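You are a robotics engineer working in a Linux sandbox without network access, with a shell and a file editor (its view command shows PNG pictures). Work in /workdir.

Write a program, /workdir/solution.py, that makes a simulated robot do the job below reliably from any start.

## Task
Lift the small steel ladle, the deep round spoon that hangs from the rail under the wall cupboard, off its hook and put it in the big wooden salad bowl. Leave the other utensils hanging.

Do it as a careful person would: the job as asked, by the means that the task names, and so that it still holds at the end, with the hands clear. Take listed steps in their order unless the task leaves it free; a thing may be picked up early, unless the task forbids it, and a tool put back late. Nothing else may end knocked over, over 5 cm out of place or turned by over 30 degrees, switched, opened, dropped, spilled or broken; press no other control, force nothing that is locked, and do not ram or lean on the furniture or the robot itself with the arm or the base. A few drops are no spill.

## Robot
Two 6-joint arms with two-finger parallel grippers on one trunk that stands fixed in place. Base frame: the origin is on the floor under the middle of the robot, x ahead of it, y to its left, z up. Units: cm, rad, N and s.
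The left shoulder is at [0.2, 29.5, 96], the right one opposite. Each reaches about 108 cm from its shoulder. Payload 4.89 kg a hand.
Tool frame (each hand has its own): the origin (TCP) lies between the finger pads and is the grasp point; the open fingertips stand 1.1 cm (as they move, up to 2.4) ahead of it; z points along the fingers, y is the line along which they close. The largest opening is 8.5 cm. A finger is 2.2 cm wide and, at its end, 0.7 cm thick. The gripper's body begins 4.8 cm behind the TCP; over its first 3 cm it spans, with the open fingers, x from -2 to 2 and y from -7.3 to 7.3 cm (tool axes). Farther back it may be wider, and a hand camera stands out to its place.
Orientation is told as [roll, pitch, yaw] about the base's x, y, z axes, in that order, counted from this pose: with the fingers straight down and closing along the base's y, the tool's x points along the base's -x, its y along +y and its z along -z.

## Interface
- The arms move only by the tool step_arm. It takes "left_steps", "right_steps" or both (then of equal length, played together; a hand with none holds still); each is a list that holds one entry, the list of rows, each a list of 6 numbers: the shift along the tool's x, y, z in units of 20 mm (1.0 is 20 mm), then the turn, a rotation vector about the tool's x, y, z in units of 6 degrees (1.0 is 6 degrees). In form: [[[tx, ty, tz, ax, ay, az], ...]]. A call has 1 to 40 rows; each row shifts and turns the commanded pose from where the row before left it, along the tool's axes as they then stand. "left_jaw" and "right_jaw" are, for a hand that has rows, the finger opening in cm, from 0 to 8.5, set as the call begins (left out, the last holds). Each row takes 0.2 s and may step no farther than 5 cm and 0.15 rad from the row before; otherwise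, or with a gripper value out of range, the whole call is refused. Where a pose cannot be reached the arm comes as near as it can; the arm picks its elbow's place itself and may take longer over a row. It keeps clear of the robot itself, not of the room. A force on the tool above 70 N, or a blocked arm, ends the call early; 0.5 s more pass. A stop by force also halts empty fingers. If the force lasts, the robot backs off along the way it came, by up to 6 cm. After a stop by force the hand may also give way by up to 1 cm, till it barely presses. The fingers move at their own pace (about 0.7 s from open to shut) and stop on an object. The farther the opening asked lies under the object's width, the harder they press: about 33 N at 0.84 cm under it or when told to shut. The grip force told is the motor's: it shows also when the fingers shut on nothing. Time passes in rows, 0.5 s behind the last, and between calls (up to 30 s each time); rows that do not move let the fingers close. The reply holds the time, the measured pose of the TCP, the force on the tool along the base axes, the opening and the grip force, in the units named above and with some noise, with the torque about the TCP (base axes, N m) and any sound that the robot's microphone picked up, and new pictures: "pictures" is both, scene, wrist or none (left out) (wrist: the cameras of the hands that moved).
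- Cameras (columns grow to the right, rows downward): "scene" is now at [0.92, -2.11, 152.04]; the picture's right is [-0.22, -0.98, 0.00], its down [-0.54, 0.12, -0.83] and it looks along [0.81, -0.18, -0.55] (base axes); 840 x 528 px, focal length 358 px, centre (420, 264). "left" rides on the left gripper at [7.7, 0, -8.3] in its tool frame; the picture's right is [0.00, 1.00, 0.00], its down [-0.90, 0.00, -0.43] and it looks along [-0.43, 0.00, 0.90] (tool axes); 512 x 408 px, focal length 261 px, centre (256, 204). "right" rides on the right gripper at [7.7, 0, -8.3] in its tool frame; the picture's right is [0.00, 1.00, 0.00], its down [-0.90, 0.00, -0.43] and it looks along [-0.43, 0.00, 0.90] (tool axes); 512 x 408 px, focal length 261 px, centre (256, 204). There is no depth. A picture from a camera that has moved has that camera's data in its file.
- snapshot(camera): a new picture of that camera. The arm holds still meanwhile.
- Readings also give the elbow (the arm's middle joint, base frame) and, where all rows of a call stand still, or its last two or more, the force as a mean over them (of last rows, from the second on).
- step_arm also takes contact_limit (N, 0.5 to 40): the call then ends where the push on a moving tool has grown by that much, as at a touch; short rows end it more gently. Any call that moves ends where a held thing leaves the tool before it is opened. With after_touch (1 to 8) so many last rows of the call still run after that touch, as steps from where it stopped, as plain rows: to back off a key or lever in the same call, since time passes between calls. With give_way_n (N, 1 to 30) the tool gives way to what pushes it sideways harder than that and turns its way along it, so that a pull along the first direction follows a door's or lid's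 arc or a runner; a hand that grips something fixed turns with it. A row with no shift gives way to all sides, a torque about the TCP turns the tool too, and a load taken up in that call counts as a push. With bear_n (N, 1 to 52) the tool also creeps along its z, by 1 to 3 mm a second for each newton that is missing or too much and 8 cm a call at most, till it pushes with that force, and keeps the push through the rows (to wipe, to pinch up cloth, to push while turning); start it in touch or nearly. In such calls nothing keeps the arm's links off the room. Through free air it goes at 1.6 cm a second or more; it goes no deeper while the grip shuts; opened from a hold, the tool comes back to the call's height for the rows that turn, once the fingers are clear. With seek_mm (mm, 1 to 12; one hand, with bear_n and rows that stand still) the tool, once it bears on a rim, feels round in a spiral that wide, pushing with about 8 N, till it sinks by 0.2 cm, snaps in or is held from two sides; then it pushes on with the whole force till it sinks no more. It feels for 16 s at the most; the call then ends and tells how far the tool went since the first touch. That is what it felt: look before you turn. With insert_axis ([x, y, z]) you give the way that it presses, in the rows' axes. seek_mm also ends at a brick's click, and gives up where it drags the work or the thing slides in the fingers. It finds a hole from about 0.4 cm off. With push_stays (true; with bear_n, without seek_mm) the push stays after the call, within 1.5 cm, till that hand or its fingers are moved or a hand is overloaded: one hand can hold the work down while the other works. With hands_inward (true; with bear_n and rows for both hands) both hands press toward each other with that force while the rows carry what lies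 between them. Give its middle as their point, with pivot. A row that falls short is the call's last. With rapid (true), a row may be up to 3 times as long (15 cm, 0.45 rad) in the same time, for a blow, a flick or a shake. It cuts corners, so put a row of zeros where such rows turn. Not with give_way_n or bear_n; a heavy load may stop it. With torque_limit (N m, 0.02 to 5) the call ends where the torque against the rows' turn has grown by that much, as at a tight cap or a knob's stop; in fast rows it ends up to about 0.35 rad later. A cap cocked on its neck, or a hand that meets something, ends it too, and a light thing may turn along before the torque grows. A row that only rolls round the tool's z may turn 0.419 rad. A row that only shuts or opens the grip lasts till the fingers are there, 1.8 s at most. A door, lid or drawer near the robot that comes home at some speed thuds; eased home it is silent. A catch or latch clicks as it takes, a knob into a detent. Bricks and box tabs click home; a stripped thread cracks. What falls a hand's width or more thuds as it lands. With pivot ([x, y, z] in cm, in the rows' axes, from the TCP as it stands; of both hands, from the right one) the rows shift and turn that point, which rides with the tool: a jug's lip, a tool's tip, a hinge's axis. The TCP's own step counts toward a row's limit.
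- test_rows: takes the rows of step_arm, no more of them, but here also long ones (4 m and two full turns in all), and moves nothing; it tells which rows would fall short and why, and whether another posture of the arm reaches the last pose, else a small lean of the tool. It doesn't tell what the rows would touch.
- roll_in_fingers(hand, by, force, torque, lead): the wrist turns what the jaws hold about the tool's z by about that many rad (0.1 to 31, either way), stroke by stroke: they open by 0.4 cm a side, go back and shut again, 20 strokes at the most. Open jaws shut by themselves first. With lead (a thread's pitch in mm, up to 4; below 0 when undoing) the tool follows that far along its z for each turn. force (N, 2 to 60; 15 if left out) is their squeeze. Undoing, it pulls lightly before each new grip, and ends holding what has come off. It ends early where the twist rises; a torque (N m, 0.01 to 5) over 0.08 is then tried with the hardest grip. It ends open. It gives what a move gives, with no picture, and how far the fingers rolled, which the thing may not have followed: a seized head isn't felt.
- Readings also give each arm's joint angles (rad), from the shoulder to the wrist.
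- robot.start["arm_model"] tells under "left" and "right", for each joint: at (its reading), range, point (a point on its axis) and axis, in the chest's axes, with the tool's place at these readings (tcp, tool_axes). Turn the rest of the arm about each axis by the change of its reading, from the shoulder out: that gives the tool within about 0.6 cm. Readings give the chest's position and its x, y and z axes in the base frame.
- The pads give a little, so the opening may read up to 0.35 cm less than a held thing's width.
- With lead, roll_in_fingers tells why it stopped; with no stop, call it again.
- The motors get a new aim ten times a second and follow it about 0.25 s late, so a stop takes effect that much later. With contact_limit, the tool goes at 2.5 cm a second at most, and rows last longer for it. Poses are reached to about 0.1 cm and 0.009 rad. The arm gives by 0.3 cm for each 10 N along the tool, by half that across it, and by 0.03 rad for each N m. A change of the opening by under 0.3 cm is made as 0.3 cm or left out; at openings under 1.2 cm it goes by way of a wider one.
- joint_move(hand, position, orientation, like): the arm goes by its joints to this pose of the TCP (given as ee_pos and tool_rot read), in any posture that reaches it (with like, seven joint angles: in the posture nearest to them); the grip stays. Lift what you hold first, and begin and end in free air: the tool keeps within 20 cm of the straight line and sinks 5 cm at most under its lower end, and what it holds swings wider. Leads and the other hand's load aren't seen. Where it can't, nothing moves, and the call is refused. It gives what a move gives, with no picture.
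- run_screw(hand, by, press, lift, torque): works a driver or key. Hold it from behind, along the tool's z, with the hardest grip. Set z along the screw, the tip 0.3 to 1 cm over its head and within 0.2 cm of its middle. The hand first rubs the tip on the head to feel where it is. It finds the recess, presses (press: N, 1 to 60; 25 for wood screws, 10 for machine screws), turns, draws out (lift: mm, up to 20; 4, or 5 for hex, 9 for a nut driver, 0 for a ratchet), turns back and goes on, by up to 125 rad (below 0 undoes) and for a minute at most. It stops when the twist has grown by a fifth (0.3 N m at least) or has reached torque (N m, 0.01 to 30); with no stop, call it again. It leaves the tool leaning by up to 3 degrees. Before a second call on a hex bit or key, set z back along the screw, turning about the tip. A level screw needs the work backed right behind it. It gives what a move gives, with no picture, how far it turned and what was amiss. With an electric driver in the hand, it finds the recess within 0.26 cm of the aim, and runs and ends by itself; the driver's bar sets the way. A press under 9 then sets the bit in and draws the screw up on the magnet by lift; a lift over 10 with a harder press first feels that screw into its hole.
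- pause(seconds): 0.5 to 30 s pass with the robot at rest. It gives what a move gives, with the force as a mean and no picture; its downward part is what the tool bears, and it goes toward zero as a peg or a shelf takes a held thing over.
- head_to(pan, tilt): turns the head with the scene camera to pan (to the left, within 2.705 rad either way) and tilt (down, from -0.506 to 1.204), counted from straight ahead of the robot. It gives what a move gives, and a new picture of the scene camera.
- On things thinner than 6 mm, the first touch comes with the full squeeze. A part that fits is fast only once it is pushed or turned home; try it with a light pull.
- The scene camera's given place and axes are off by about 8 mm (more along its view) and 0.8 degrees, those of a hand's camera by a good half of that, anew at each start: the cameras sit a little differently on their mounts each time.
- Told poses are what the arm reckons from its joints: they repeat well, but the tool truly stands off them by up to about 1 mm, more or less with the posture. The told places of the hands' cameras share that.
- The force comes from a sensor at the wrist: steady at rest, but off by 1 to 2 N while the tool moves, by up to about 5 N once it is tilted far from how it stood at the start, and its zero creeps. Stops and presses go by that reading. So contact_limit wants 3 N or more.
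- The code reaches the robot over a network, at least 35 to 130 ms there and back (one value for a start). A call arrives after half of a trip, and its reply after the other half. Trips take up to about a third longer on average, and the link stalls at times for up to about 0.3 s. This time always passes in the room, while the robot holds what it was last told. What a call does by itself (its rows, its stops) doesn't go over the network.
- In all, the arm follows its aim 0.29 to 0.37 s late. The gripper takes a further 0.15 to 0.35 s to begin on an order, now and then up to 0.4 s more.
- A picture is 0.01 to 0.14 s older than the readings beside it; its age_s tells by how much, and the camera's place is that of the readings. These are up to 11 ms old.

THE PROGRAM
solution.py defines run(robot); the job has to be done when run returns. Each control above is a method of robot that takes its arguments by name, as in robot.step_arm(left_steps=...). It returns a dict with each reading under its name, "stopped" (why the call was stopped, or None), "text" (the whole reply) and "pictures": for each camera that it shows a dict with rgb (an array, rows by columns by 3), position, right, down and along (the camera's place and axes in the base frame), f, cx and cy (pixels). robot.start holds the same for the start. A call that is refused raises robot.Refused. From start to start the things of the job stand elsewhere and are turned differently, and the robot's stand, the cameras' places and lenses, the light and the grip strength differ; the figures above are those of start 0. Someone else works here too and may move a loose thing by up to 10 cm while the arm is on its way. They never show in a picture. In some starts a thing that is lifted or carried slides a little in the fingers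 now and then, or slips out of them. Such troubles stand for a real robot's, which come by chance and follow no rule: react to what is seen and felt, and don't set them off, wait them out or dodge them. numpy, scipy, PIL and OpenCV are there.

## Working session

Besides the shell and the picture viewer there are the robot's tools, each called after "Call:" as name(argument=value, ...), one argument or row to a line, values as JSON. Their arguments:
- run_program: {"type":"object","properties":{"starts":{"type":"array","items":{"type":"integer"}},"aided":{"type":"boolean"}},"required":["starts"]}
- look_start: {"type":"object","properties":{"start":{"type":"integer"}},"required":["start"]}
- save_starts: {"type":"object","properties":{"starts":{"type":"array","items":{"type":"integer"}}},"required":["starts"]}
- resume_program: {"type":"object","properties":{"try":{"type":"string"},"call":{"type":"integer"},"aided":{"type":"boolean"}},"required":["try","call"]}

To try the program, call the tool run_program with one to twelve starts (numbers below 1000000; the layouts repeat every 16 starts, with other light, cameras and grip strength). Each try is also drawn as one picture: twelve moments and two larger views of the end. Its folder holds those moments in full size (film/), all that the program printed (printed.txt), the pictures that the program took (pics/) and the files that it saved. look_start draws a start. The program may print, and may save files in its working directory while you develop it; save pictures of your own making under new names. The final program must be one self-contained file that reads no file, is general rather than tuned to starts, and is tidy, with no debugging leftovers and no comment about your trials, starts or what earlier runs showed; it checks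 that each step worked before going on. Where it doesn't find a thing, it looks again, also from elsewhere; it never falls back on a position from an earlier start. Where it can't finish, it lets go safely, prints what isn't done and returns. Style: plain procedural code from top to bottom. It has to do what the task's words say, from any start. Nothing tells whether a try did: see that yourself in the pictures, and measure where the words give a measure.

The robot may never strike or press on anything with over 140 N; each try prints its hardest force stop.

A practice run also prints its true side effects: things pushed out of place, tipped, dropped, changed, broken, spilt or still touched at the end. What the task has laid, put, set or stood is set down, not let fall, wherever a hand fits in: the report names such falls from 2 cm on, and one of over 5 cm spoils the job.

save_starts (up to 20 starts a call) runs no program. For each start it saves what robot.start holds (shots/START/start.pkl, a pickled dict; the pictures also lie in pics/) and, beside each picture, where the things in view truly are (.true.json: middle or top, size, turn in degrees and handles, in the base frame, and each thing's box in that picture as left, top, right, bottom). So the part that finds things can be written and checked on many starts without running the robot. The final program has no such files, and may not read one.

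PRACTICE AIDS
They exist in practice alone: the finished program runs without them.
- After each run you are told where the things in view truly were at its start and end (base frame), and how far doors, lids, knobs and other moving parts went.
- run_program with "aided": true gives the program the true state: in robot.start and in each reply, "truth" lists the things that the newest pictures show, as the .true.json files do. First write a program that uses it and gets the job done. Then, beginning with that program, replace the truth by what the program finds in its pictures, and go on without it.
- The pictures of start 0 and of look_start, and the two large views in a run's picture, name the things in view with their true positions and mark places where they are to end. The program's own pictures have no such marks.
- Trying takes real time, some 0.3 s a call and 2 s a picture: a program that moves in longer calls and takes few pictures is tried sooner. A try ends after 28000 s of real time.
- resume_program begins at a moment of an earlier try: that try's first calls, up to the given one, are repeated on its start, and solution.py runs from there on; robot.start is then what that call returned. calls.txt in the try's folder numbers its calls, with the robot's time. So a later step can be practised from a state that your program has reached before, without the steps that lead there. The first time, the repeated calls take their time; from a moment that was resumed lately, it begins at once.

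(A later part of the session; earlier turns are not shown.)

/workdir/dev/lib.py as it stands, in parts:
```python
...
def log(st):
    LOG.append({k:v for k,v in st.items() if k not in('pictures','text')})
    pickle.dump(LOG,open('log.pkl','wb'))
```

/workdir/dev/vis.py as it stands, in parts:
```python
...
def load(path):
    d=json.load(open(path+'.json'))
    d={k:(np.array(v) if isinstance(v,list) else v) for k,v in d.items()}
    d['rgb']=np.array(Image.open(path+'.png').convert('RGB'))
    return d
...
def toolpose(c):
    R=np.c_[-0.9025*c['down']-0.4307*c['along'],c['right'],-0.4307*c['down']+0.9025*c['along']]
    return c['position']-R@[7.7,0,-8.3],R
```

```bash
cd /workdir; cat > dev/main.py <<'EOF'
"""Take the small steel ladle off its hook and lay it in the wooden salad bowl (left arm)."""
import cv2
import numpy as np
from scipy.spatial.transform import Rotation

FINGERS_DOWN = np.diag([-1.0, 1.0, -1.0])
LEFT_PARK, RIGHT_PARK = [34, 38, 128], [28, -42, 135]

# Ladle frame: origin in the middle of the cup's rim, axes as the base's while it hangs.
CUP_RADIUS, CUP_TILT = 3.28, 43
HANDLE = np.array([[2.4, 0.27, 2.4], [2.0, 0.35, 4.75], [1.55, 0.44, 7.25],
                   [1.2, 0.54, 10.75], [1.0, 0.55, 14.25]])   # x, half width, z
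RING_MIDDLE = np.array([0.9, 0.0, 15.35])
GRIP_POINT = np.array([2.0, 0.0, 4.75])
GRIP_DEPTH = 1.15       # the handle lies this far ahead of the TCP
BOWL_RADIUS = 13.9
REST_PITCH = 66         # from hanging to lying with the ring on the bowl's wall
REST_OFFSET = np.array([-3.1, 0.0, -7.75])   # the cup from the middle of the bowl's rim


def turn(axes, degrees):
    return Rotation.from_euler(axes, degrees, degrees=True).as_matrix()


def circle(radius, n):
    """Points of a circle and, as every outline here, points a little farther along it."""
    a = np.linspace(0, 2 * np.pi, n, endpoint=False)
    return radius * np.array([np.c_[np.cos(a + e), np.sin(a + e), 0 * a] for e in (0, 0.003)])


def polyline(corners, n):
    corners = np.array(corners, float)
    s = np.r_[0, np.cumsum(np.linalg.norm(np.diff(corners, axis=0), axis=1))]
    at = (np.arange(n) + 0.5) / n * s[-1]
    return np.array([np.transpose([np.interp(at + e, s, c) for c in corners.T]) for e in (0, 0.01)])


def placed(shape, places, turns):
    return np.einsum("kij,enj->ekni", turns, shape, optimize=True) + places[None, :, None]


CUP_PLANE = turn("y", -CUP_TILT)
LADLE_EDGES = np.concatenate([circle(CUP_RADIUS, 40) @ CUP_PLANE.T,
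                              polyline(HANDLE, 16), polyline(HANDLE * [1, -1, 1], 16),
                              circle(1, 12)[..., [2, 0, 1]] * [0, 0.6, 1] + RING_MIDDLE], 1)
SPINE = polyline(HANDLE[:4] * [1, 0, 1], 10)[0, 1:]
LADLE_IN_OUT = np.array([np.r_[circle(2.7, 20)[0] @ CUP_PLANE.T, SPINE, SPINE],
                         np.r_[circle(3.9, 20)[0] @ CUP_PLANE.T, SPINE + [0, 1, 0], SPINE - [0, 1, 0]]])


# ---------------------------------------------------------------- pictures

def project(pic, points):
    d = points - pic["position"]
    depth = np.maximum(d @ pic["along"], 0.5)
    return np.stack([pic["cx"] + pic["f"] * (d @ pic["right"]) / depth,
                     pic["cy"] + pic["f"] * (d @ pic["down"]) / depth], -1)


def sample(image, uv):
    """Values of an image at a (guesses, points, 2) array of pixels; zero outside of it."""
    return cv2.remap(image, (uv - 0.5).astype(np.float32), None, cv2.INTER_LINEAR)


def log_image(pic, blur):
    return cv2.GaussianBlur(np.log(pic["rgb"].astype(np.float32) + 20), (0, 0), blur)


def slopes(pic, blur):
    image = log_image(pic, blur)
    return [cv2.Sobel(image, -1, a, 1 - a) * (blur / 3) for a in (1, 0)]


def slope_at(pic, grads, outline):
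    """The picture's slope across and along an outline, for each colour."""
    uv = project(pic, outline[0])
    t = project(pic, outline[1]) - uv
    t = (t / (np.linalg.norm(t, axis=-1, keepdims=True) + 1e-9)).astype(np.float32)
    gx, gy = (sample(g, uv) for g in grads)
    return gx * t[..., 1:] - gy * t[..., :1], gx * t[..., :1] + gy * t[..., 1:]


def edge_match(pic, grads, outline, soft=0.4):
    across, along = (np.linalg.norm(s, axis=-1) for s in slope_at(pic, grads, outline))
    return (across - along) / (across + along + soft)


def climb(score, x, spread, rounds=12, n=200):
    """Maximum of a score near x, by drawing ever closer guesses round the best so far."""
    rng = np.random.default_rng(0)
    x, cov = np.array(x, float), np.diag(np.square(spread))
    for _ in range(rounds):
        guesses = np.vstack([x, rng.multivariate_normal(x, cov, n)])
        values = score(guesses)
        best = guesses[np.argsort(-values)[:n // 10]]
        x, cov = best[0], 0.3 * cov + 0.7 * (best - best[0]).T @ (best - best[0]) / len(best)
    return x, values.max()


def grid(middle, reach, step):
    axes = [np.arange(m - r, m + r + 1e-6, s) for m, r, s in zip(middle, reach, step)]
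    return np.stack(np.meshgrid(*axes), -1).reshape(-1, len(axes))


def peaks(score, guesses, where, apart, n):
    """The n best guesses that lie apart from each other."""
    values = np.concatenate([score(g) for g in np.array_split(guesses, len(guesses) // 4000 + 1)])
    found = []
    for _ in range(n):
        i = values.argmax()
        found.append(guesses[i])
        values[np.linalg.norm(where - where[i], axis=-1) < apart] = -np.inf
    return found


def camera_shift(pics):
    """How far the hand's camera sits off its told place, from the open finger pads (tool axes)."""
    parts = []
    for side in (-1, 1):
        y = side * 4.25
        parts += [polyline([[-0.95, y, -2.1], [-0.95, y, 0.7]][::side], 12),
                  polyline([[-0.6, y, 1.1], [0.6, y, 1.1]][::side], 10),
                  polyline([[0.95, y + side * 0.12, 1.1], [0.95, y + side * 0.6, 1.1]][::side], 8)]
    pads = np.concatenate(parts, 1)
    shift = np.zeros(3)
    for blur, spread in ((3, 0.4), (1, 0.1)):
        grads = [slopes(pic, blur) for pic in pics]

        def score(shifts):
            total = 0
            for pic, g in zip(pics, grads):
                outline = (pads[:, None] - shifts[None, :, None]) @ pic["tool"][1].T + pic["tool"][0]
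                across, along = (s.mean(-1) for s in slope_at(pic, g, outline))
                total += ((across - abs(along)) / (abs(across) + abs(along) + 0.3)).mean(-1)
            return total / len(pics)
        shift, quality = climb(score, shift, [spread] * 3, n=400)
    return shift if quality > 0.25 else np.zeros(3)


def shifted(pic, shift):
    return dict(pic, position=pic["position"] + pic["tool"][1] @ shift)


def ladle_edge_match(pic, grads, places, turns):
    match = edge_match(pic, grads, placed(LADLE_EDGES, places, turns))
    rim, left, right, ring = (np.maximum(m.mean(-1), 0.01) for m in np.split(match, [40, 56, 72], -1))
    return rim ** 0.45 * (left * right) ** 0.25 * (ring + 0.1) ** 0.05


def ladle_tint_match(pic, tint, places, turns):
    inside, outside = (sample(tint, project(pic, q)) for q in placed(LADLE_IN_OUT, places, turns))
    match = np.clip((outside - inside) / 0.15, -1, 1)
    cup, left, right = (np.maximum(m.mean(-1), 0.01) for m in np.split(match, [20, 29], -1))
    return cup ** 0.5 * (left * right) ** 0.25


def find_hanging_ladle(pic, middle, reach):
    """Place of a steel cup under an upright handle, before the green tiles, or None."""
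    tint = log_image(pic, 0.7) @ np.float32([-1, 1, 0])
    grads, upright = slopes(pic, 0.8), np.eye(3)[None]
    guesses = grid(middle, reach, [4, 0.4, 0.6])
    found = []
    for guess in peaks(lambda g: ladle_tint_match(pic, tint, g, upright), guesses, project(pic, guesses), 16, 3):
        ray = guess - pic["position"]
        axes = np.array([ray / 25, 0.3 * pic["right"], 0.3 * pic["down"]])
        x, quality = climb(lambda x: ladle_tint_match(pic, tint, guess + x @ axes, upright)
                           * ladle_edge_match(pic, grads, guess + x @ axes, upright), [0, 0, 0], [1, 1, 1])
        found.append((quality, guess + x @ axes))
    quality, place = max(found, key=lambda f: f[0])
    note("hanging", quality, place, sorted(f[0] for f in found))
    return place if quality > 0.11 else None


def refine_ladle(pics, place, axes, shift_spread, turn_spread):
    """Fit the ladle's outline to the pictures; gives its place, its axes and the fit's quality."""
    x = np.zeros(6)
    for blur, share in ((3, 1), (1.5, 0.4), (0.8, 0.15)):
        grads = [slopes(pic, blur) for pic in pics]

        def score(x):
            turns = Rotation.from_rotvec(x[:, 3:], degrees=True).as_matrix() @ axes
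            return np.mean([ladle_edge_match(pic, g, place + x[:, :3], turns) for pic, g in zip(pics, grads)], 0)
        x, quality = climb(score, x, share * np.r_[shift_spread, turn_spread], rounds=15)
    note("refine", quality, place + x[:3], x)
    return place + x[:3], Rotation.from_rotvec(x[3:], degrees=True).as_matrix() @ axes, quality


def woodiness(pic):
    """About 1 where the picture has the bowl's yellow-brown, 0 elsewhere."""
    r, g, b = np.moveaxis(log_image(pic, 1.0), -1, 0)
    return np.clip((g - b - 0.12) / 0.15, 0, 1) * np.clip((r - g) / 0.08, 0, 1)


def find_bowl(pic, middle, reach, step):
    """Middle of the bowl's rim, or None."""
    wood = woodiness(pic)
    ring = circle(1, 90)[0]

    def score(places, band):
        inside, outside = (sample(wood, project(pic, places[:, None] + ring * (BOWL_RADIUS + d)))
                           for d in (-band, band))
        return (inside * (1 - outside)).mean(-1)
    guesses = grid(middle, reach, [step] * 3)
    place = peaks(lambda g: score(g, step), guesses, guesses, 1, 1)[0]
    for band in (0.6, 0.2):
        place, _ = climb(lambda g: score(g, band), place, [band] * 3)
    quality = score(place[None], 0.8)[0]
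    note("bowl", quality, place)
    return place if quality > 0.2 else None


def note(*a):
    pass
EOF
cd dev; cat > t.py <<'EOF'
from vis import *
import main as M
import glob,pickle,time,json
N=[]
M.note=lambda *a:N.append(a)
def truth(s):
    T=json.load(open(f'../shots/{s%16}/pics/000_scene.true.json'))['things']
    return np.array(T[0]['centre'])+[.1,0,-6.35],np.array(T[1]['centre'])+[0,0,5.5]
def wl(f):
    c=load(f[:-4]); c['tool']=toolpose(c); return c
for d in sorted(glob.glob('../runs/00[67]_*')):
    s=int(d.split('start')[1]); L,B=truth(s)
    sc=sorted(glob.glob(d+'/pics/*scene.png')); w=[wl(f) for f in sorted(glob.glob(d+'/pics/*left.png'))[1:]]
    c=load(sc[1][:-4]); t=time.time()
    p=M.find_hanging_ladle(c,[92,0,118],[20,45,15]); o=f'{s} S {N[-1][1]:.2f}/{N[-1][3][1]:.2f} {p-L}'
    sh=M.camera_shift(w[:2]); w=[M.shifted(x,sh) for x in w]
    p=M.find_hanging_ladle(w[0],p,[12,6,6]); o+=f' W {N[-1][1]:.2f}/{N[-1][3][1]:.2f} {p-L}'
    p,R,q=M.refine_ladle(w[:2],p,np.eye(3),[.8,.2,.3],[1,1,3])
    p,R,q=M.refine_ladle(w[:3],p,R,[.3,.1,.1],[1,1,2]); o+=f' F {q:.2f} {p+R@M.GRIP_POINT-L-M.GRIP_POINT} {M.Rotation.from_matrix(R).as_rotvec(degrees=True).round(0)}'
    t1=time.time()-t
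    b=M.find_bowl(c,[55,5,97],[30,40,6],2); o+=f'\n      B {N[-1][1]:.2f} {b-B}'
    b=M.find_bowl(load(sc[-3][:-4]),[55,5,97],[30,40,6],2); o+=f' {N[-1][1]:.2f} {b-B}'
    for k in(-5,-4):
        M.find_bowl(w[k],b,[5,5,3],1); o+=f' {N[-1][1]:.2f} {N[-1][2]-B}'
    print(o,'%.1f %.1f'%(t1,time.time()-t-t1))
EOF
python3 t.py
```

```text
0 S 0.24/0.02 [-7.53  2.31  0.82] W 0.40/0.40 [-1.18 -0.   -0.21] F 0.38 [-0.26 -0.05 -0.09] [-0.  0. -1.]
      B 0.89 [-2.51  1.23 -0.14] 0.84 [-2.52  1.22 -0.13] 0.40 [-0.22 -0.24  0.16] 0.23 [-0.19 -0.26  0.16] 1.3 0.3
1 S 0.30/0.04 [ 0.82  0.68 -0.95] W 0.40/0.40 [ 0.23 -0.08  0.13] F 0.39 [0.01 0.03 0.1 ] [ 0. -1.  2.]
      B 0.99 [-1.68 -0.08  0.32] 0.88 [-1.7  -0.05  0.32] 0.28 [-0.56  0.01  0.29] 0.35 [ 7.48 -0.23 -2.32] 1.4 0.3
2 S 0.20/0.03 [-5.56 -0.63 -0.23] W 0.35/0.35 [-0.81  0.3  -0.01] F 0.36 [0.   0.19 0.08] [ 0. -1.  1.]
      B 0.89 [-0.88 -0.67 -1.25] 0.83 [-0.77 -0.67 -1.34] 0.33 [ 3.64  1.76 -3.79] 0.26 [ 5.67  2.32 -1.51] 1.3 0.3
16 S 0.26/0.04 [-7.04 -1.46  4.  ] W 0.47/0.46 [-0.48 -0.05 -0.26] F 0.46 [-0.09 -0.   -0.12] [0. 1. 2.]
      B 0.87 [ 0.45 -1.74  1.05] 0.80 [ 0.43 -1.73  1.02] 0.28 [-0.3   0.05  0.02] 0.34 [ 6.37  0.85 -1.35] 1.4 0.3
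18 S 0.25/0.04 [-2.4   0.7   0.04] W 0.35/0.18 [ 0.98 -0.1  -0.01] F 0.39 [-0.13 -0.09 -0.09] [ 1. -0.  1.]
      B 0.85 [-0.52  0.37 -0.05] 0.80 [-0.54  0.37 -0.08] 0.32 [-0.19  0.36  0.01] 0.40 [ 5.67 -1.61 -1.43] 1.5 0.3
3 S 0.26/0.03 [-0.96 -0.87  1.81] W 0.40/0.39 [ 0.07 -0.09  0.09] F 0.41 [-0.03 -0.06  0.06] [ 0. -0.  2.]
      B 0.91 [-0.58 -0.98  1.49] 0.82 [-0.58 -0.97  1.47] 0.32 [-0.15 -0.07  0.17] 0.41 [ 6.11  0.27 -2.81] 1.4 0.3
5 S 0.26/0.08 [-0.35  0.89  0.19] W 0.42/0.42 [-0.98  0.25 -0.08] F 0.39 [0.12 0.1  0.13] [-0. -1.  2.]
      B 0.89 [ 0.33  0.43 -0.1 ] 0.80 [ 0.33  0.43 -0.12] 0.26 [-0.26  0.11  0.17] 0.36 [ 7.    0.02 -2.7 ] 1.5 0.3
6 S 0.29/0.05 [-3.89  0.32  1.32] W 0.40/0.40 [-0.26 -0.08  0.02] F 0.40 [-0.17  0.01  0.03] [ 0. -0.  2.]
      B 0.99 [-1.56 -0.04  0.24] 0.88 [-1.58 -0.04  0.25] 0.31 [-0.26 -0.03  0.2 ] 0.34 [ 5.89 -1.36 -1.02] 1.4 0.4
7 S 0.26/0.03 [-5.24 -0.1   2.3 ] W 0.44/0.22 [-0.77 -0.01  0.09] F 0.45 [ 0.11 -0.01  0.21] [-0. -3. -1.]
      B 0.86 [-0.13 -0.41 -0.11] 0.80 [-0.19 -0.44 -0.15] 0.29 [ 0.29  0.08 -0.04] 0.34 [ 7.35  0.14 -1.2 ] 1.4 0.4
8 S 0.24/0.04 [-0.47  0.76  0.85] W 0.40/0.21 [-0.7   0.21 -0.2 ] F 0.38 [ 0.    0.1  -0.01] [-0. -1.  1.]
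      B 0.87 [-0.39  0.46  0.7 ] 0.78 [-0.38  0.46  0.65] 0.28 [-0.03  0.11 -0.12] 0.36 [ 6.48 -1.21 -1.48] 1.3 0.3
9 S 0.26/0.06 [-0.91 -0.09  0.19] W 0.41/0.21 [-0.76  0.02  0.06] F 0.42 [0.09 0.05 0.17] [-0. -2. -0.]
      B 0.93 [-1.21 -0.11  0.5 ] 0.83 [-1.18 -0.08  0.48] 0.33 [ 0.46 -0.15 -0.09] 0.41 [ 5.64 -0.25 -0.85] 1.5 0.3
```

```bash
cd /workdir/dev; cat > t2.py <<'EOF'
from vis import *
import main as M
import glob
rows=[]
for d,k in (('006_start2',-5),('006_start0',-5),('007_start5',-5),('007_start3',-4)):
    c=load(sorted(glob.glob(f'../runs/{d}/pics/*left.png'))[k][:-4])
    m=(M.woodiness(c)*255).astype(np.uint8)
    rows.append(cv2.resize(np.vstack([c['rgb'][::-1,::-1],np.dstack([m]*3)[::-1,::-1]]),None,fx=.6,fy=.6,interpolation=cv2.INTER_AREA))
Image.fromarray(np.hstack(rows)).save('z.png')
for f in sorted(glob.glob('../shots/*/pics/000_left.png'))+sorted(glob.glob('../shots/*/pics/000_scene.png')):
    c=load(f[:-4]); import json
    B=[t for t in json.load(open(f[:-4]+'.true.json'))['things'] if 'bowl' in t['name']][0]['centre']
    l=M.log_image(c,1.0); ring=M.circle(1,90)[0]
    i=M.sample(l,M.project(c,(np.array(B)+[0,0,5.5]+ring*10)[None]))[0]
    o=M.sample(l,M.project(c,(np.array(B)+[0,0,5.5]+ring*17.5)[None]))[0]
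    print('%.2f %.2f|%.2f %.2f'%(np.median(i[:,0]-i[:,1]),np.median(i[:,1]-i[:,2]),np.median(o[:,0]-o[:,1]),np.median(o[:,1]-o[:,2])),end='   ')
EOF
python3 t2.py
```

```text
0.21 0.48|-0.06 0.09   0.24 0.49|-0.05 0.08   0.11 0.40|-0.18 -0.01   0.21 0.44|-0.08 0.03   0.22 0.44|-0.07 0.03   0.18 0.45|-0.09 0.03   0.21 0.37|-0.08 -0.04   0.24 0.44|-0.04 0.05   0.22 0.40|-0.06 0.01   0.23 0.44|-0.05 0.04   0.23 0.49|-0.04 0.09   0.23 0.42|-0.06 0.03   0.25 0.49|-0.05 0.07   0.21 0.43|-0.08 0.04   0.20 0.44|-0.09 0.05   0.20 0.40|-0.09 -0.00   0.25 0.49|-0.04 0.10   0.19 0.46|-0.12 0.04   0.16 0.41|-0.13 0.01   0.20 0.44|-0.09 0.05   0.21 0.42|-0.08 0.03   0.20 0.42|-0.09 0.02   0.25 0.44|-0.04 0.04   0.20 0.41|-0.08 0.03   0.23 0.41|-0.04 0.01   0.18 0.39|-0.11 0.00   0.23 0.47|-0.07 0.09   0.19 0.39|-0.09 0.01   0.21 0.45|-0.09 0.04   0.13 0.40|-0.16 0.02   0.18 0.38|-0.10 -0.01   0.22 0.40|-0.07 0.01   
```

View /workdir/dev/z.png

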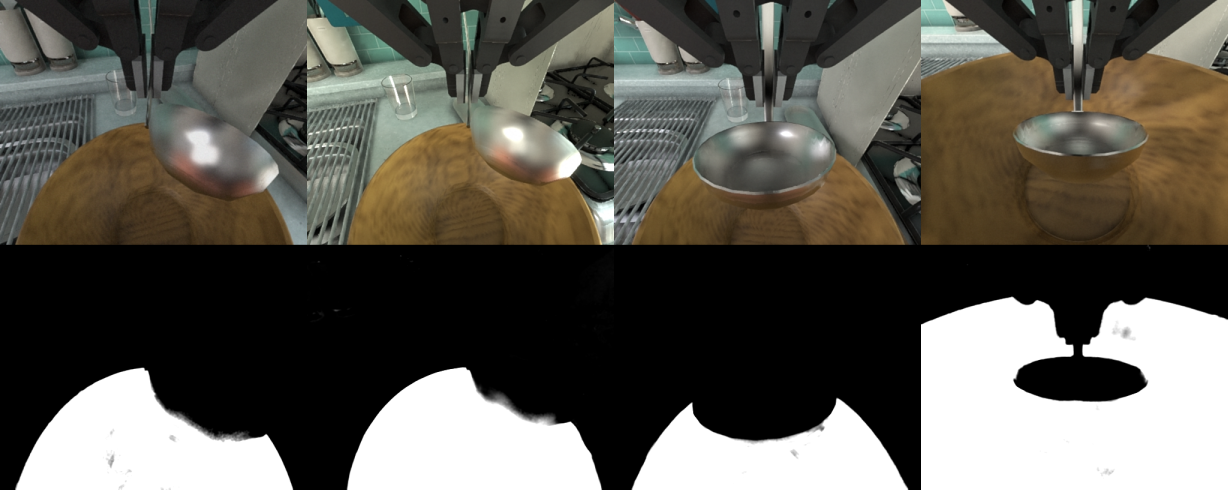

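```bash
cd /workdir/dev; python3 - <<'EOF'
s=open('main.py').read()
s=s.replace("""        inside, outside = (sample(wood, project(pic, places[:, None] + ring * (BOWL_RADIUS + d)))
                           for d in (-band, band))
        return (inside * (1 - outside)).mean(-1)""","""        inner, outer = (project(pic, places[:, None] + ring * (BOWL_RADIUS + d)) for d in (-band, band))
        return (sample(wood, inner) * sample(1 - 1.5 * wood, outer)).mean(-1)""")
open('main.py','w').write(s)
EOF
sed -i "s/for k in(-5,-4):/b=M.find_bowl(load(sc[-2][:-4]),[55,5,97],[30,40,6],2); o+=f' {N[-1][1]:.2f} {b-B}'\n    for k in(-5,):/" t.py; python3 t.py | grep ' B '
```

```text
      B 0.86 [-2.73  1.22  0.07] 0.81 [-2.71  1.21  0.04] 0.50 [-2.45  1.16 -0.29] 0.38 [-0.28 -0.2   0.2 ] 1.4 0.4
      B 0.99 [-1.73 -0.09  0.39] 0.88 [-1.78 -0.07  0.41] 0.60 [-1.91 -0.02  0.56] 0.28 [-0.57  0.    0.32] 1.4 0.3
      B 0.83 [-0.97 -0.67 -1.13] 0.77 [-0.89 -0.67 -1.21] 0.52 [-0.85 -0.71 -1.42] 0.34 [ 0.1   0.35 -0.07] 1.3 0.3
      B 0.81 [ 0.33 -1.76  1.17] 0.74 [ 0.31 -1.74  1.12] 0.49 [-3.71 -0.74  4.97] 0.28 [-0.48  0.07  0.07] 1.2 0.3
      B 0.78 [-0.58  0.36  0.04] 0.72 [-0.58  0.36 -0.02] 0.50 [-4.96  0.51  3.9 ] 0.30 [-0.06  0.33 -0.01] 1.3 0.3
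      B 0.87 [-0.67 -1.    1.58] 0.78 [-0.66 -0.99  1.54] 0.52 [-3.2  -0.6   4.03] 0.32 [-0.15 -0.07  0.17] 1.3 0.3
      B 0.84 [ 0.29  0.42 -0.05] 0.75 [ 0.28  0.42 -0.06] 0.51 [-2.68  0.71  2.82] 0.26 [-0.3   0.07  0.2 ] 1.3 0.4
      B 0.99 [-1.62 -0.05  0.31] 0.88 [-1.64 -0.05  0.32] 0.57 [-2.85  0.13  1.55] 0.30 [-0.46 -0.02  0.27] 1.3 0.4
      B 0.79 [-0.28 -0.43  0.03] 0.74 [-0.29 -0.44 -0.04] 0.41 [-0.66 -0.36  0.36] 0.28 [ 0.3   0.07 -0.05] 1.4 0.4
      B 0.81 [-0.47  0.42  0.78] 0.72 [-0.54  0.4   0.81] 0.51 [-3.76  0.46  3.75] 0.26 [ 0.08  0.13 -0.15] 1.4 0.4
      B 0.90 [-1.3  -0.12  0.6 ] 0.81 [-1.32 -0.1   0.61] 0.50 [-4.1   0.38  3.49] 0.31 [ 0.01 -0.15  0.07] 1.3 0.4
```

```bash
cd /workdir; ls; ls dev; cat dev/main.py
```

```text
dev
pics
runs
shots
solution.py
start0
e1.py
e2.py
e3.py
e4.py
e5.py
kin.py
lib.py
m0.png
m1.png
m2.png
m3.png
main.py
per.py
t.py
t2.py
vis.py
z.png
"""Take the small steel ladle off its hook and lay it in the wooden salad bowl (left arm)."""
import cv2
import numpy as np
from scipy.spatial.transform import Rotation

FINGERS_DOWN = np.diag([-1.0, 1.0, -1.0])
LEFT_PARK, RIGHT_PARK = [34, 38, 128], [28, -42, 135]

# Ladle frame: origin in the middle of the cup's rim, axes as the base's while it hangs.
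CUP_RADIUS, CUP_TILT = 3.28, 43
HANDLE = np.array([[2.4, 0.27, 2.4], [2.0, 0.35, 4.75], [1.55, 0.44, 7.25],
                   [1.2, 0.54, 10.75], [1.0, 0.55, 14.25]])   # x, half width, z
RING_MIDDLE = np.array([0.9, 0.0, 15.35])
GRIP_POINT = np.array([2.0, 0.0, 4.75])
GRIP_DEPTH = 1.15       # the handle lies this far ahead of the TCP
BOWL_RADIUS = 13.9
REST_PITCH = 66         # from hanging to lying with the ring on the bowl's wall
REST_OFFSET = np.array([-3.1, 0.0, -7.75])   # the cup from the middle of the bowl's rim


def turn(axes, degrees):
    return Rotation.from_euler(axes, degrees, degrees=True).as_matrix()


def circle(radius, n):
    """Points of a circle and, as every outline here, points a little farther along it."""
    a = np.linspace(0, 2 * np.pi, n, endpoint=False)
    return radius * np.array([np.c_[np.cos(a + e), np.sin(a + e), 0 * a] for e in (0, 0.003)])


def polyline(corners, n):
    corners = np.array(corners, float)
    s = np.r_[0, np.cumsum(np.linalg.norm(np.diff(corners, axis=0), axis=1))]
    at = (np.arange(n) + 0.5) / n * s[-1]
    return np.array([np.transpose([np.interp(at + e, s, c) for c in corners.T]) for e in (0, 0.01)])


def placed(shape, places, turns):
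    return np.einsum("kij,enj->ekni", turns, shape, optimize=True) + places[None, :, None]


CUP_PLANE = turn("y", -CUP_TILT)
LADLE_EDGES = np.concatenate([circle(CUP_RADIUS, 40) @ CUP_PLANE.T,
                              polyline(HANDLE, 16), polyline(HANDLE * [1, -1, 1], 16),
                              circle(1, 12)[..., [2, 0, 1]] * [0, 0.6, 1] + RING_MIDDLE], 1)
SPINE = polyline(HANDLE[:4] * [1, 0, 1], 10)[0, 1:]
LADLE_IN_OUT = np.array([np.r_[circle(2.7, 20)[0] @ CUP_PLANE.T, SPINE, SPINE],
                         np.r_[circle(3.9, 20)[0] @ CUP_PLANE.T, SPINE + [0, 1, 0], SPINE - [0, 1, 0]]])


# ---------------------------------------------------------------- pictures

def project(pic, points):
    d = points - pic["position"]
    depth = np.maximum(d @ pic["along"], 0.5)
    return np.stack([pic["cx"] + pic["f"] * (d @ pic["right"]) / depth,
                     pic["cy"] + pic["f"] * (d @ pic["down"]) / depth], -1)


def sample(image, uv):
    """Values of an image at a (guesses, points, 2) array of pixels; zero outside of it."""
    return cv2.remap(image, (uv - 0.5).astype(np.float32), None, cv2.INTER_LINEAR)


def log_image(pic, blur):
    return cv2.GaussianBlur(np.log(pic["rgb"].astype(np.float32) + 20), (0, 0), blur)


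def slopes(pic, blur):
    image = log_image(pic, blur)
    return [cv2.Sobel(image, -1, a, 1 - a) * (blur / 3) for a in (1, 0)]


def slope_at(pic, grads, outline):
    """The picture's slope across and along an outline, for each colour."""
    uv = project(pic, outline[0])
    t = project(pic, outline[1]) - uv
    t = (t / (np.linalg.norm(t, axis=-1, keepdims=True) + 1e-9)).astype(np.float32)
    gx, gy = (sample(g, uv) for g in grads)
    return gx * t[..., 1:] - gy * t[..., :1], gx * t[..., :1] + gy * t[..., 1:]


def edge_match(pic, grads, outline, soft=0.4):
    across, along = (np.linalg.norm(s, axis=-1) for s in slope_at(pic, grads, outline))
    return (across - along) / (across + along + soft)


def climb(score, x, spread, rounds=12, n=200):
    """Maximum of a score near x, by drawing ever closer guesses round the best so far."""
    rng = np.random.default_rng(0)
    x, cov = np.array(x, float), np.diag(np.square(spread))
    for _ in range(rounds):
        guesses = np.vstack([x, rng.multivariate_normal(x, cov, n)])
        values = score(guesses)
        best = guesses[np.argsort(-values)[:n // 10]]
        x, cov = best[0], 0.3 * cov + 0.7 * (best - best[0]).T @ (best - best[0]) / len(best)
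    return x, values.max()


def grid(middle, reach, step):
    axes = [np.arange(m - r, m + r + 1e-6, s) for m, r, s in zip(middle, reach, step)]
    return np.stack(np.meshgrid(*axes), -1).reshape(-1, len(axes))


def peaks(score, guesses, where, apart, n):
    """The n best guesses that lie apart from each other."""
    values = np.concatenate([score(g) for g in np.array_split(guesses, len(guesses) // 4000 + 1)])
    found = []
    for _ in range(n):
        i = values.argmax()
        found.append(guesses[i])
        values[np.linalg.norm(where - where[i], axis=-1) < apart] = -np.inf
    return found


def camera_shift(pics):
    """How far the hand's camera sits off its told place, from the open finger pads (tool axes)."""
    parts = []
    for side in (-1, 1):
        y = side * 4.25
        parts += [polyline([[-0.95, y, -2.1], [-0.95, y, 0.7]][::side], 12),
                  polyline([[-0.6, y, 1.1], [0.6, y, 1.1]][::side], 10),
                  polyline([[0.95, y + side * 0.12, 1.1], [0.95, y + side * 0.6, 1.1]][::side], 8)]
    pads = np.concatenate(parts, 1)
    shift = np.zeros(3)
    for blur, spread in ((3, 0.4), (1, 0.1)):
        grads = [slopes(pic, blur) for pic in pics]

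        def score(shifts):
            total = 0
            for pic, g in zip(pics, grads):
                outline = (pads[:, None] - shifts[None, :, None]) @ pic["tool"][1].T + pic["tool"][0]
                across, along = (s.mean(-1) for s in slope_at(pic, g, outline))
                total += ((across - abs(along)) / (abs(across) + abs(along) + 0.3)).mean(-1)
            return total / len(pics)
        shift, quality = climb(score, shift, [spread] * 3, n=400)
    return shift if quality > 0.25 else np.zeros(3)


def shifted(pic, shift):
    return dict(pic, position=pic["position"] + pic["tool"][1] @ shift)


def ladle_edge_match(pic, grads, places, turns):
    match = edge_match(pic, grads, placed(LADLE_EDGES, places, turns))
    rim, left, right, ring = (np.maximum(m.mean(-1), 0.01) for m in np.split(match, [40, 56, 72], -1))
    return rim ** 0.45 * (left * right) ** 0.25 * (ring + 0.1) ** 0.05


def ladle_tint_match(pic, tint, places, turns):
    inside, outside = (sample(tint, project(pic, q)) for q in placed(LADLE_IN_OUT, places, turns))
    match = np.clip((outside - inside) / 0.15, -1, 1)
    cup, left, right = (np.maximum(m.mean(-1), 0.01) for m in np.split(match, [20, 29], -1))
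    return cup ** 0.5 * (left * right) ** 0.25


def find_hanging_ladle(pic, middle, reach):
    """Place of a steel cup under an upright handle, before the green tiles, or None."""
    tint = log_image(pic, 0.7) @ np.float32([-1, 1, 0])
    grads, upright = slopes(pic, 0.8), np.eye(3)[None]
    guesses = grid(middle, reach, [4, 0.4, 0.6])
    found = []
    for guess in peaks(lambda g: ladle_tint_match(pic, tint, g, upright), guesses, project(pic, guesses), 16, 3):
        ray = guess - pic["position"]
        axes = np.array([ray / 25, 0.3 * pic["right"], 0.3 * pic["down"]])
        x, quality = climb(lambda x: ladle_tint_match(pic, tint, guess + x @ axes, upright)
                           * ladle_edge_match(pic, grads, guess + x @ axes, upright), [0, 0, 0], [1, 1, 1])
        found.append((quality, guess + x @ axes))
    quality, place = max(found, key=lambda f: f[0])
    note("hanging", quality, place, sorted(f[0] for f in found))
    return place if quality > 0.11 else None


def refine_ladle(pics, place, axes, shift_spread, turn_spread):
    """Fit the ladle's outline to the pictures; gives its place, its axes and the fit's quality."""
    x = np.zeros(6)
    for blur, share in ((3, 1), (1.5, 0.4), (0.8, 0.15)):
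        grads = [slopes(pic, blur) for pic in pics]

        def score(x):
            turns = Rotation.from_rotvec(x[:, 3:], degrees=True).as_matrix() @ axes
            return np.mean([ladle_edge_match(pic, g, place + x[:, :3], turns) for pic, g in zip(pics, grads)], 0)
        x, quality = climb(score, x, share * np.r_[shift_spread, turn_spread], rounds=15)
    note("refine", quality, place + x[:3], x)
    return place + x[:3], Rotation.from_rotvec(x[3:], degrees=True).as_matrix() @ axes, quality


def woodiness(pic):
    """About 1 where the picture has the bowl's yellow-brown, 0 elsewhere."""
    r, g, b = np.moveaxis(log_image(pic, 1.0), -1, 0)
    return np.clip((g - b - 0.12) / 0.15, 0, 1) * np.clip((r - g) / 0.08, 0, 1)


def find_bowl(pic, middle, reach, step):
    """Middle of the bowl's rim, or None."""
    wood = woodiness(pic)
    ring = circle(1, 90)[0]

    def score(places, band):
        inner, outer = (project(pic, places[:, None] + ring * (BOWL_RADIUS + d)) for d in (-band, band))
        return (sample(wood, inner) * sample(1 - 1.5 * wood, outer)).mean(-1)
    guesses = grid(middle, reach, [step] * 3)
    place = peaks(lambda g: score(g, step), guesses, guesses, 1, 1)[0]
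    for band in (0.6, 0.2):
        place, _ = climb(lambda g: score(g, band), place, [band] * 3)
    quality = score(place[None], 0.8)[0]
    note("bowl", quality, place)
    return place if quality > 0.2 else None


def note(*a):
    pass
```

```bash
cd /workdir; cat dev/lib.py; cat dev/e5.py; cat dev/vis.py; cat dev/t.py; ls runs; ls runs/007*/ | head -40
```

```text
import numpy as np, cv2, pickle
from scipy.spatial.transform import Rotation
np.set_printoptions(precision=2,suppress=True,linewidth=160)
DOWN=np.diag([-1.,1,-1])
def ori(pitch,yaw,roll=0): return Rotation.from_euler('xyz',[roll,pitch,yaw],degrees=True).as_matrix()@DOWN
def pose(st,hand='left'):
    return np.array(st[hand+'_ee_pos'],float), Rotation.from_euler('xyz',st[hand+'_tool_rot']).as_matrix()@DOWN
def rows_to(p,R,p1,R1,step=3.,turn=0.12):
    rv=Rotation.from_matrix(R.T@R1).as_rotvec()
    n=max(1,int(np.ceil(max(np.linalg.norm(p1-p)/step,np.linalg.norm(rv)/turn))))
    out=[]
    for i in range(n):
        Ri=R@Rotation.from_rotvec(rv*i/n).as_matrix()
        out.append([*(Ri.T@(p1-p)/n/2),*np.degrees(rv/n)/6])
    return [[float(v) for v in r] for r in out]
def move(robot,st,p1,R1,hand='left',step=3.,turn=0.12,jaw=None,**kw):
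    p,R=pose(st,hand)
    rows=rows_to(p,R,np.array(p1,float),R1,step,turn)
    if jaw is not None: kw[hand+'_jaw']=jaw
    for i in range(0,len(rows),40):
        st=robot.step_arm(**{hand+'_steps':[rows[i:i+40]]},**kw)
        if st['stopped']: break
    q,Q=pose(st,hand)
    log(st);print(file=open('log.txt','a'),*('move',hand,np.array(p1),'->',q,'rot err %.3f'%Rotation.from_matrix(Q.T@R1).magnitude(),'F',st[hand+'_contact_force'],'M',st[hand+'_moment'],'w',st[hand+'_width'],st[hand+'_gripper_force'],st['stopped']))
    return st

LOG=[]
def log(st):
    LOG.append({k:v for k,v in st.items() if k not in('pictures','text')})
    pickle.dump(LOG,open('log.pkl','wb'))
def tr(st,name):
    t=[t for t in st['truth'] if t['name']==name]
    return np.array(t[0]['centre']) if t else None
def show(st):
    p,R=pose(st)
    t=[t for t in st['truth'] if t['name']=='small ladle']
    if t:
        t=t[0]; print('%.0f w%.2f'%(st['time'],st['left_width']),np.round(R.T@(t['centre']-p),1),int(t['yaw']),t['tilt'],end='|')
def run(robot):
    st=robot.start
    L=tr(st,'small ladle'); B=tr(st,'wooden salad bowl')
    st=move(robot,st,[28,-42,135],DOWN,'right')
    st=move(robot,st,[34,38,128],DOWN)
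    st=robot.head_to(pan=0.05,tilt=0.52); log(st)
    G=L+[0.9,0,-1.6]
    for yaw in (0,-3,-5,-7,-9,-11):
        R=ori(-90,yaw)
        p,Q=pose(st)
        t=robot.test_rows(left_steps=[rows_to(p,Q,G+[.2,0,.5],R,5,.15)])
        if 'every row is in reach' in t: break
    print('yaw',yaw)
    z=R[:,2]; X=np.array([1.,0,0])
    st=move(robot,st,[48,22,124],ori(-40,yaw))
    st=move(robot,st,G-27*X,R,pictures='wrist')
    st=move(robot,st,G-14*X,R,pictures='wrist')
    st=move(robot,st,G-6*X,R,jaw=4,pictures='wrist')
    st=move(robot,st,G,R,step=1,pictures='wrist')
    st=move(robot,st,G,R,jaw=0,pictures='wrist'); show(st)
    st=move(robot,st,G+[0,0,.5],R,step=.3,contact_limit=8)
    st=move(robot,st,G+[-2.1,0,2.3],R,step=.3,contact_limit=8)
    st=move(robot,st,G+[-4,0,2.3],R,step=.5,contact_limit=8,pictures='both'); show(st)
    st=move(robot,st,G+[-10,-.5,-3],R,step=1.5)
    st=move(robot,st,G+[-24,0,-4],R,step=2,pictures='both'); show(st)
    R=ori(-25,yaw)
    st=move(robot,st,[B[0]+3,B[1],112],R,step=2,pictures='both'); show(st)
    B=tr(st,'wooden salad bowl')
    h=R[:,1]; h=np.array([h[1],-h[0],0])
    st=move(robot,st,B+1.5*h+[0,0,7],R,step=2,pictures='both')
    B=tr(st,'wooden salad bowl')
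    st=move(robot,st,B+1.5*h+[0,0,3],R,step=2)
    st=move(robot,st,B+1.5*h+[0,0,-3],R,step=.3,contact_limit=3,pictures='wrist'); show(st)
    p,_=pose(st)
    st=move(robot,st,p,R,jaw=3,pictures='wrist'); show(st)
    st=move(robot,st,p+[0,0,22],R,step=2,pictures='wrist')
    st=move(robot,st,[34,38,128],DOWN,pictures='scene')
import json, numpy as np, cv2
from PIL import Image, ImageDraw
np.set_printoptions(precision=2,suppress=True,linewidth=160)
def load(path):
    d=json.load(open(path+'.json'))
    d={k:(np.array(v) if isinstance(v,list) else v) for k,v in d.items()}
    d['rgb']=np.array(Image.open(path+'.png').convert('RGB'))
    return d
def proj(c,P):
    d=np.asarray(P,float)-c['position']; z=d@c['along']
    return np.stack([c['cx']+c['f']*(d@c['right'])/z,c['cy']+c['f']*(d@c['down'])/z],-1)
def ray(c,u,v):
    r=c['along']+c['right']*(u-c['cx'])/c['f']+c['down']*(v-c['cy'])/c['f']; return r/np.linalg.norm(r)
def tri(obs):
    A=np.zeros((3,3));b=np.zeros(3)
    for c,u,v in obs:
        r=ray(c,u,v);M=np.eye(3)-np.outer(r,r);A+=M;b+=M@c['position']
    P=np.linalg.solve(A,b); return P,[proj(c,P)-[u,v] for c,u,v in obs]
def rect(c,origin,e1,e2,n1,n2,res):
    """view of the plane origin+a*e1+b*e2"""
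    a,b=np.meshgrid((np.arange(n1)+.5)*res,(np.arange(n2)+.5)*res)
    P=np.array(origin)+a[...,None]*np.array(e1)+b[...,None]*np.array(e2)
    uv=(proj(c,P)-0.5).astype(np.float32)
    return cv2.remap(c['rgb'],uv[...,0],uv[...,1],cv2.INTER_CUBIC)
def grid(im,l1,l2,res,step=1):
    I=Image.fromarray(im);D=ImageDraw.Draw(I,'RGBA')
    (a0,sa),(b0,sb)=l1,l2
    for k in range(-200,200,step):
        x=(k-a0)*sa/res
        if 0<=x<im.shape[1]: D.line([x,0,x,im.shape[0]],fill=(255,255,0,50));D.text((x+2,0),str(k))
        y=(k-b0)*sb/res
        if 0<=y<im.shape[0]: D.line([0,y,im.shape[1],y],fill=(255,255,0,50));D.text((0,y),str(k))
    return np.array(I)
def toolpose(c):
    R=np.c_[-0.9025*c['down']-0.4307*c['along'],c['right'],-0.4307*c['down']+0.9025*c['along']]
    return c['position']-R@[7.7,0,-8.3],R
from vis import *
import main as M
import glob,pickle,time,json
N=[]
M.note=lambda *a:N.append(a)
def truth(s):
    T=json.load(open(f'../shots/{s%16}/pics/000_scene.true.json'))['things']
    return np.array(T[0]['centre'])+[.1,0,-6.35],np.array(T[1]['centre'])+[0,0,5.5]
def wl(f):
    c=load(f[:-4]); c['tool']=toolpose(c); return c
for d in sorted(glob.glob('../runs/00[67]_*')):
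    s=int(d.split('start')[1]); L,B=truth(s)
    sc=sorted(glob.glob(d+'/pics/*scene.png')); w=[wl(f) for f in sorted(glob.glob(d+'/pics/*left.png'))[1:]]
    c=load(sc[1][:-4]); t=time.time()
    p=M.find_hanging_ladle(c,[92,0,118],[20,45,15]); o=f'{s} S {N[-1][1]:.2f}/{N[-1][3][1]:.2f} {p-L}'
    sh=M.camera_shift(w[:2]); w=[M.shifted(x,sh) for x in w]
    p=M.find_hanging_ladle(w[0],p,[12,6,6]); o+=f' W {N[-1][1]:.2f}/{N[-1][3][1]:.2f} {p-L}'
    p,R,q=M.refine_ladle(w[:2],p,np.eye(3),[.8,.2,.3],[1,1,3])
    p,R,q=M.refine_ladle(w[:3],p,R,[.3,.1,.1],[1,1,2]); o+=f' F {q:.2f} {p+R@M.GRIP_POINT-L-M.GRIP_POINT} {M.Rotation.from_matrix(R).as_rotvec(degrees=True).round(0)}'
    t1=time.time()-t
    b=M.find_bowl(c,[55,5,97],[30,40,6],2); o+=f'\n      B {N[-1][1]:.2f} {b-B}'
    b=M.find_bowl(load(sc[-3][:-4]),[55,5,97],[30,40,6],2); o+=f' {N[-1][1]:.2f} {b-B}'
    b=M.find_bowl(load(sc[-2][:-4]),[55,5,97],[30,40,6],2); o+=f' {N[-1][1]:.2f} {b-B}'
    for k in(-5,):
        M.find_bowl(w[k],b,[5,5,3],1); o+=f' {N[-1][1]:.2f} {N[-1][2]-B}'
    print(o,'%.1f %.1f'%(t1,time.time()-t-t1))
002_start4
003_start4
004_start4
005_start4
006_start0
006_start1
006_start2
007_start16
007_start18
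007_start3
007_start5
007_start6
007_start7
007_start8
007_start9
runs/007_start16/:
calls.txt
film
film.png
log.pkl
log.txt
pics
printed.txt
solution.py

runs/007_start18/:
calls.txt
film
film.png
log.pkl
log.txt
pics
printed.txt
solution.py

runs/007_start3/:
calls.txt
film
film.png
log.pkl
log.txt
pics
printed.txt
solution.py

runs/007_start5/:
calls.txt
film
film.png
log.pkl
log.txt
pics
printed.txt
solution.py
```

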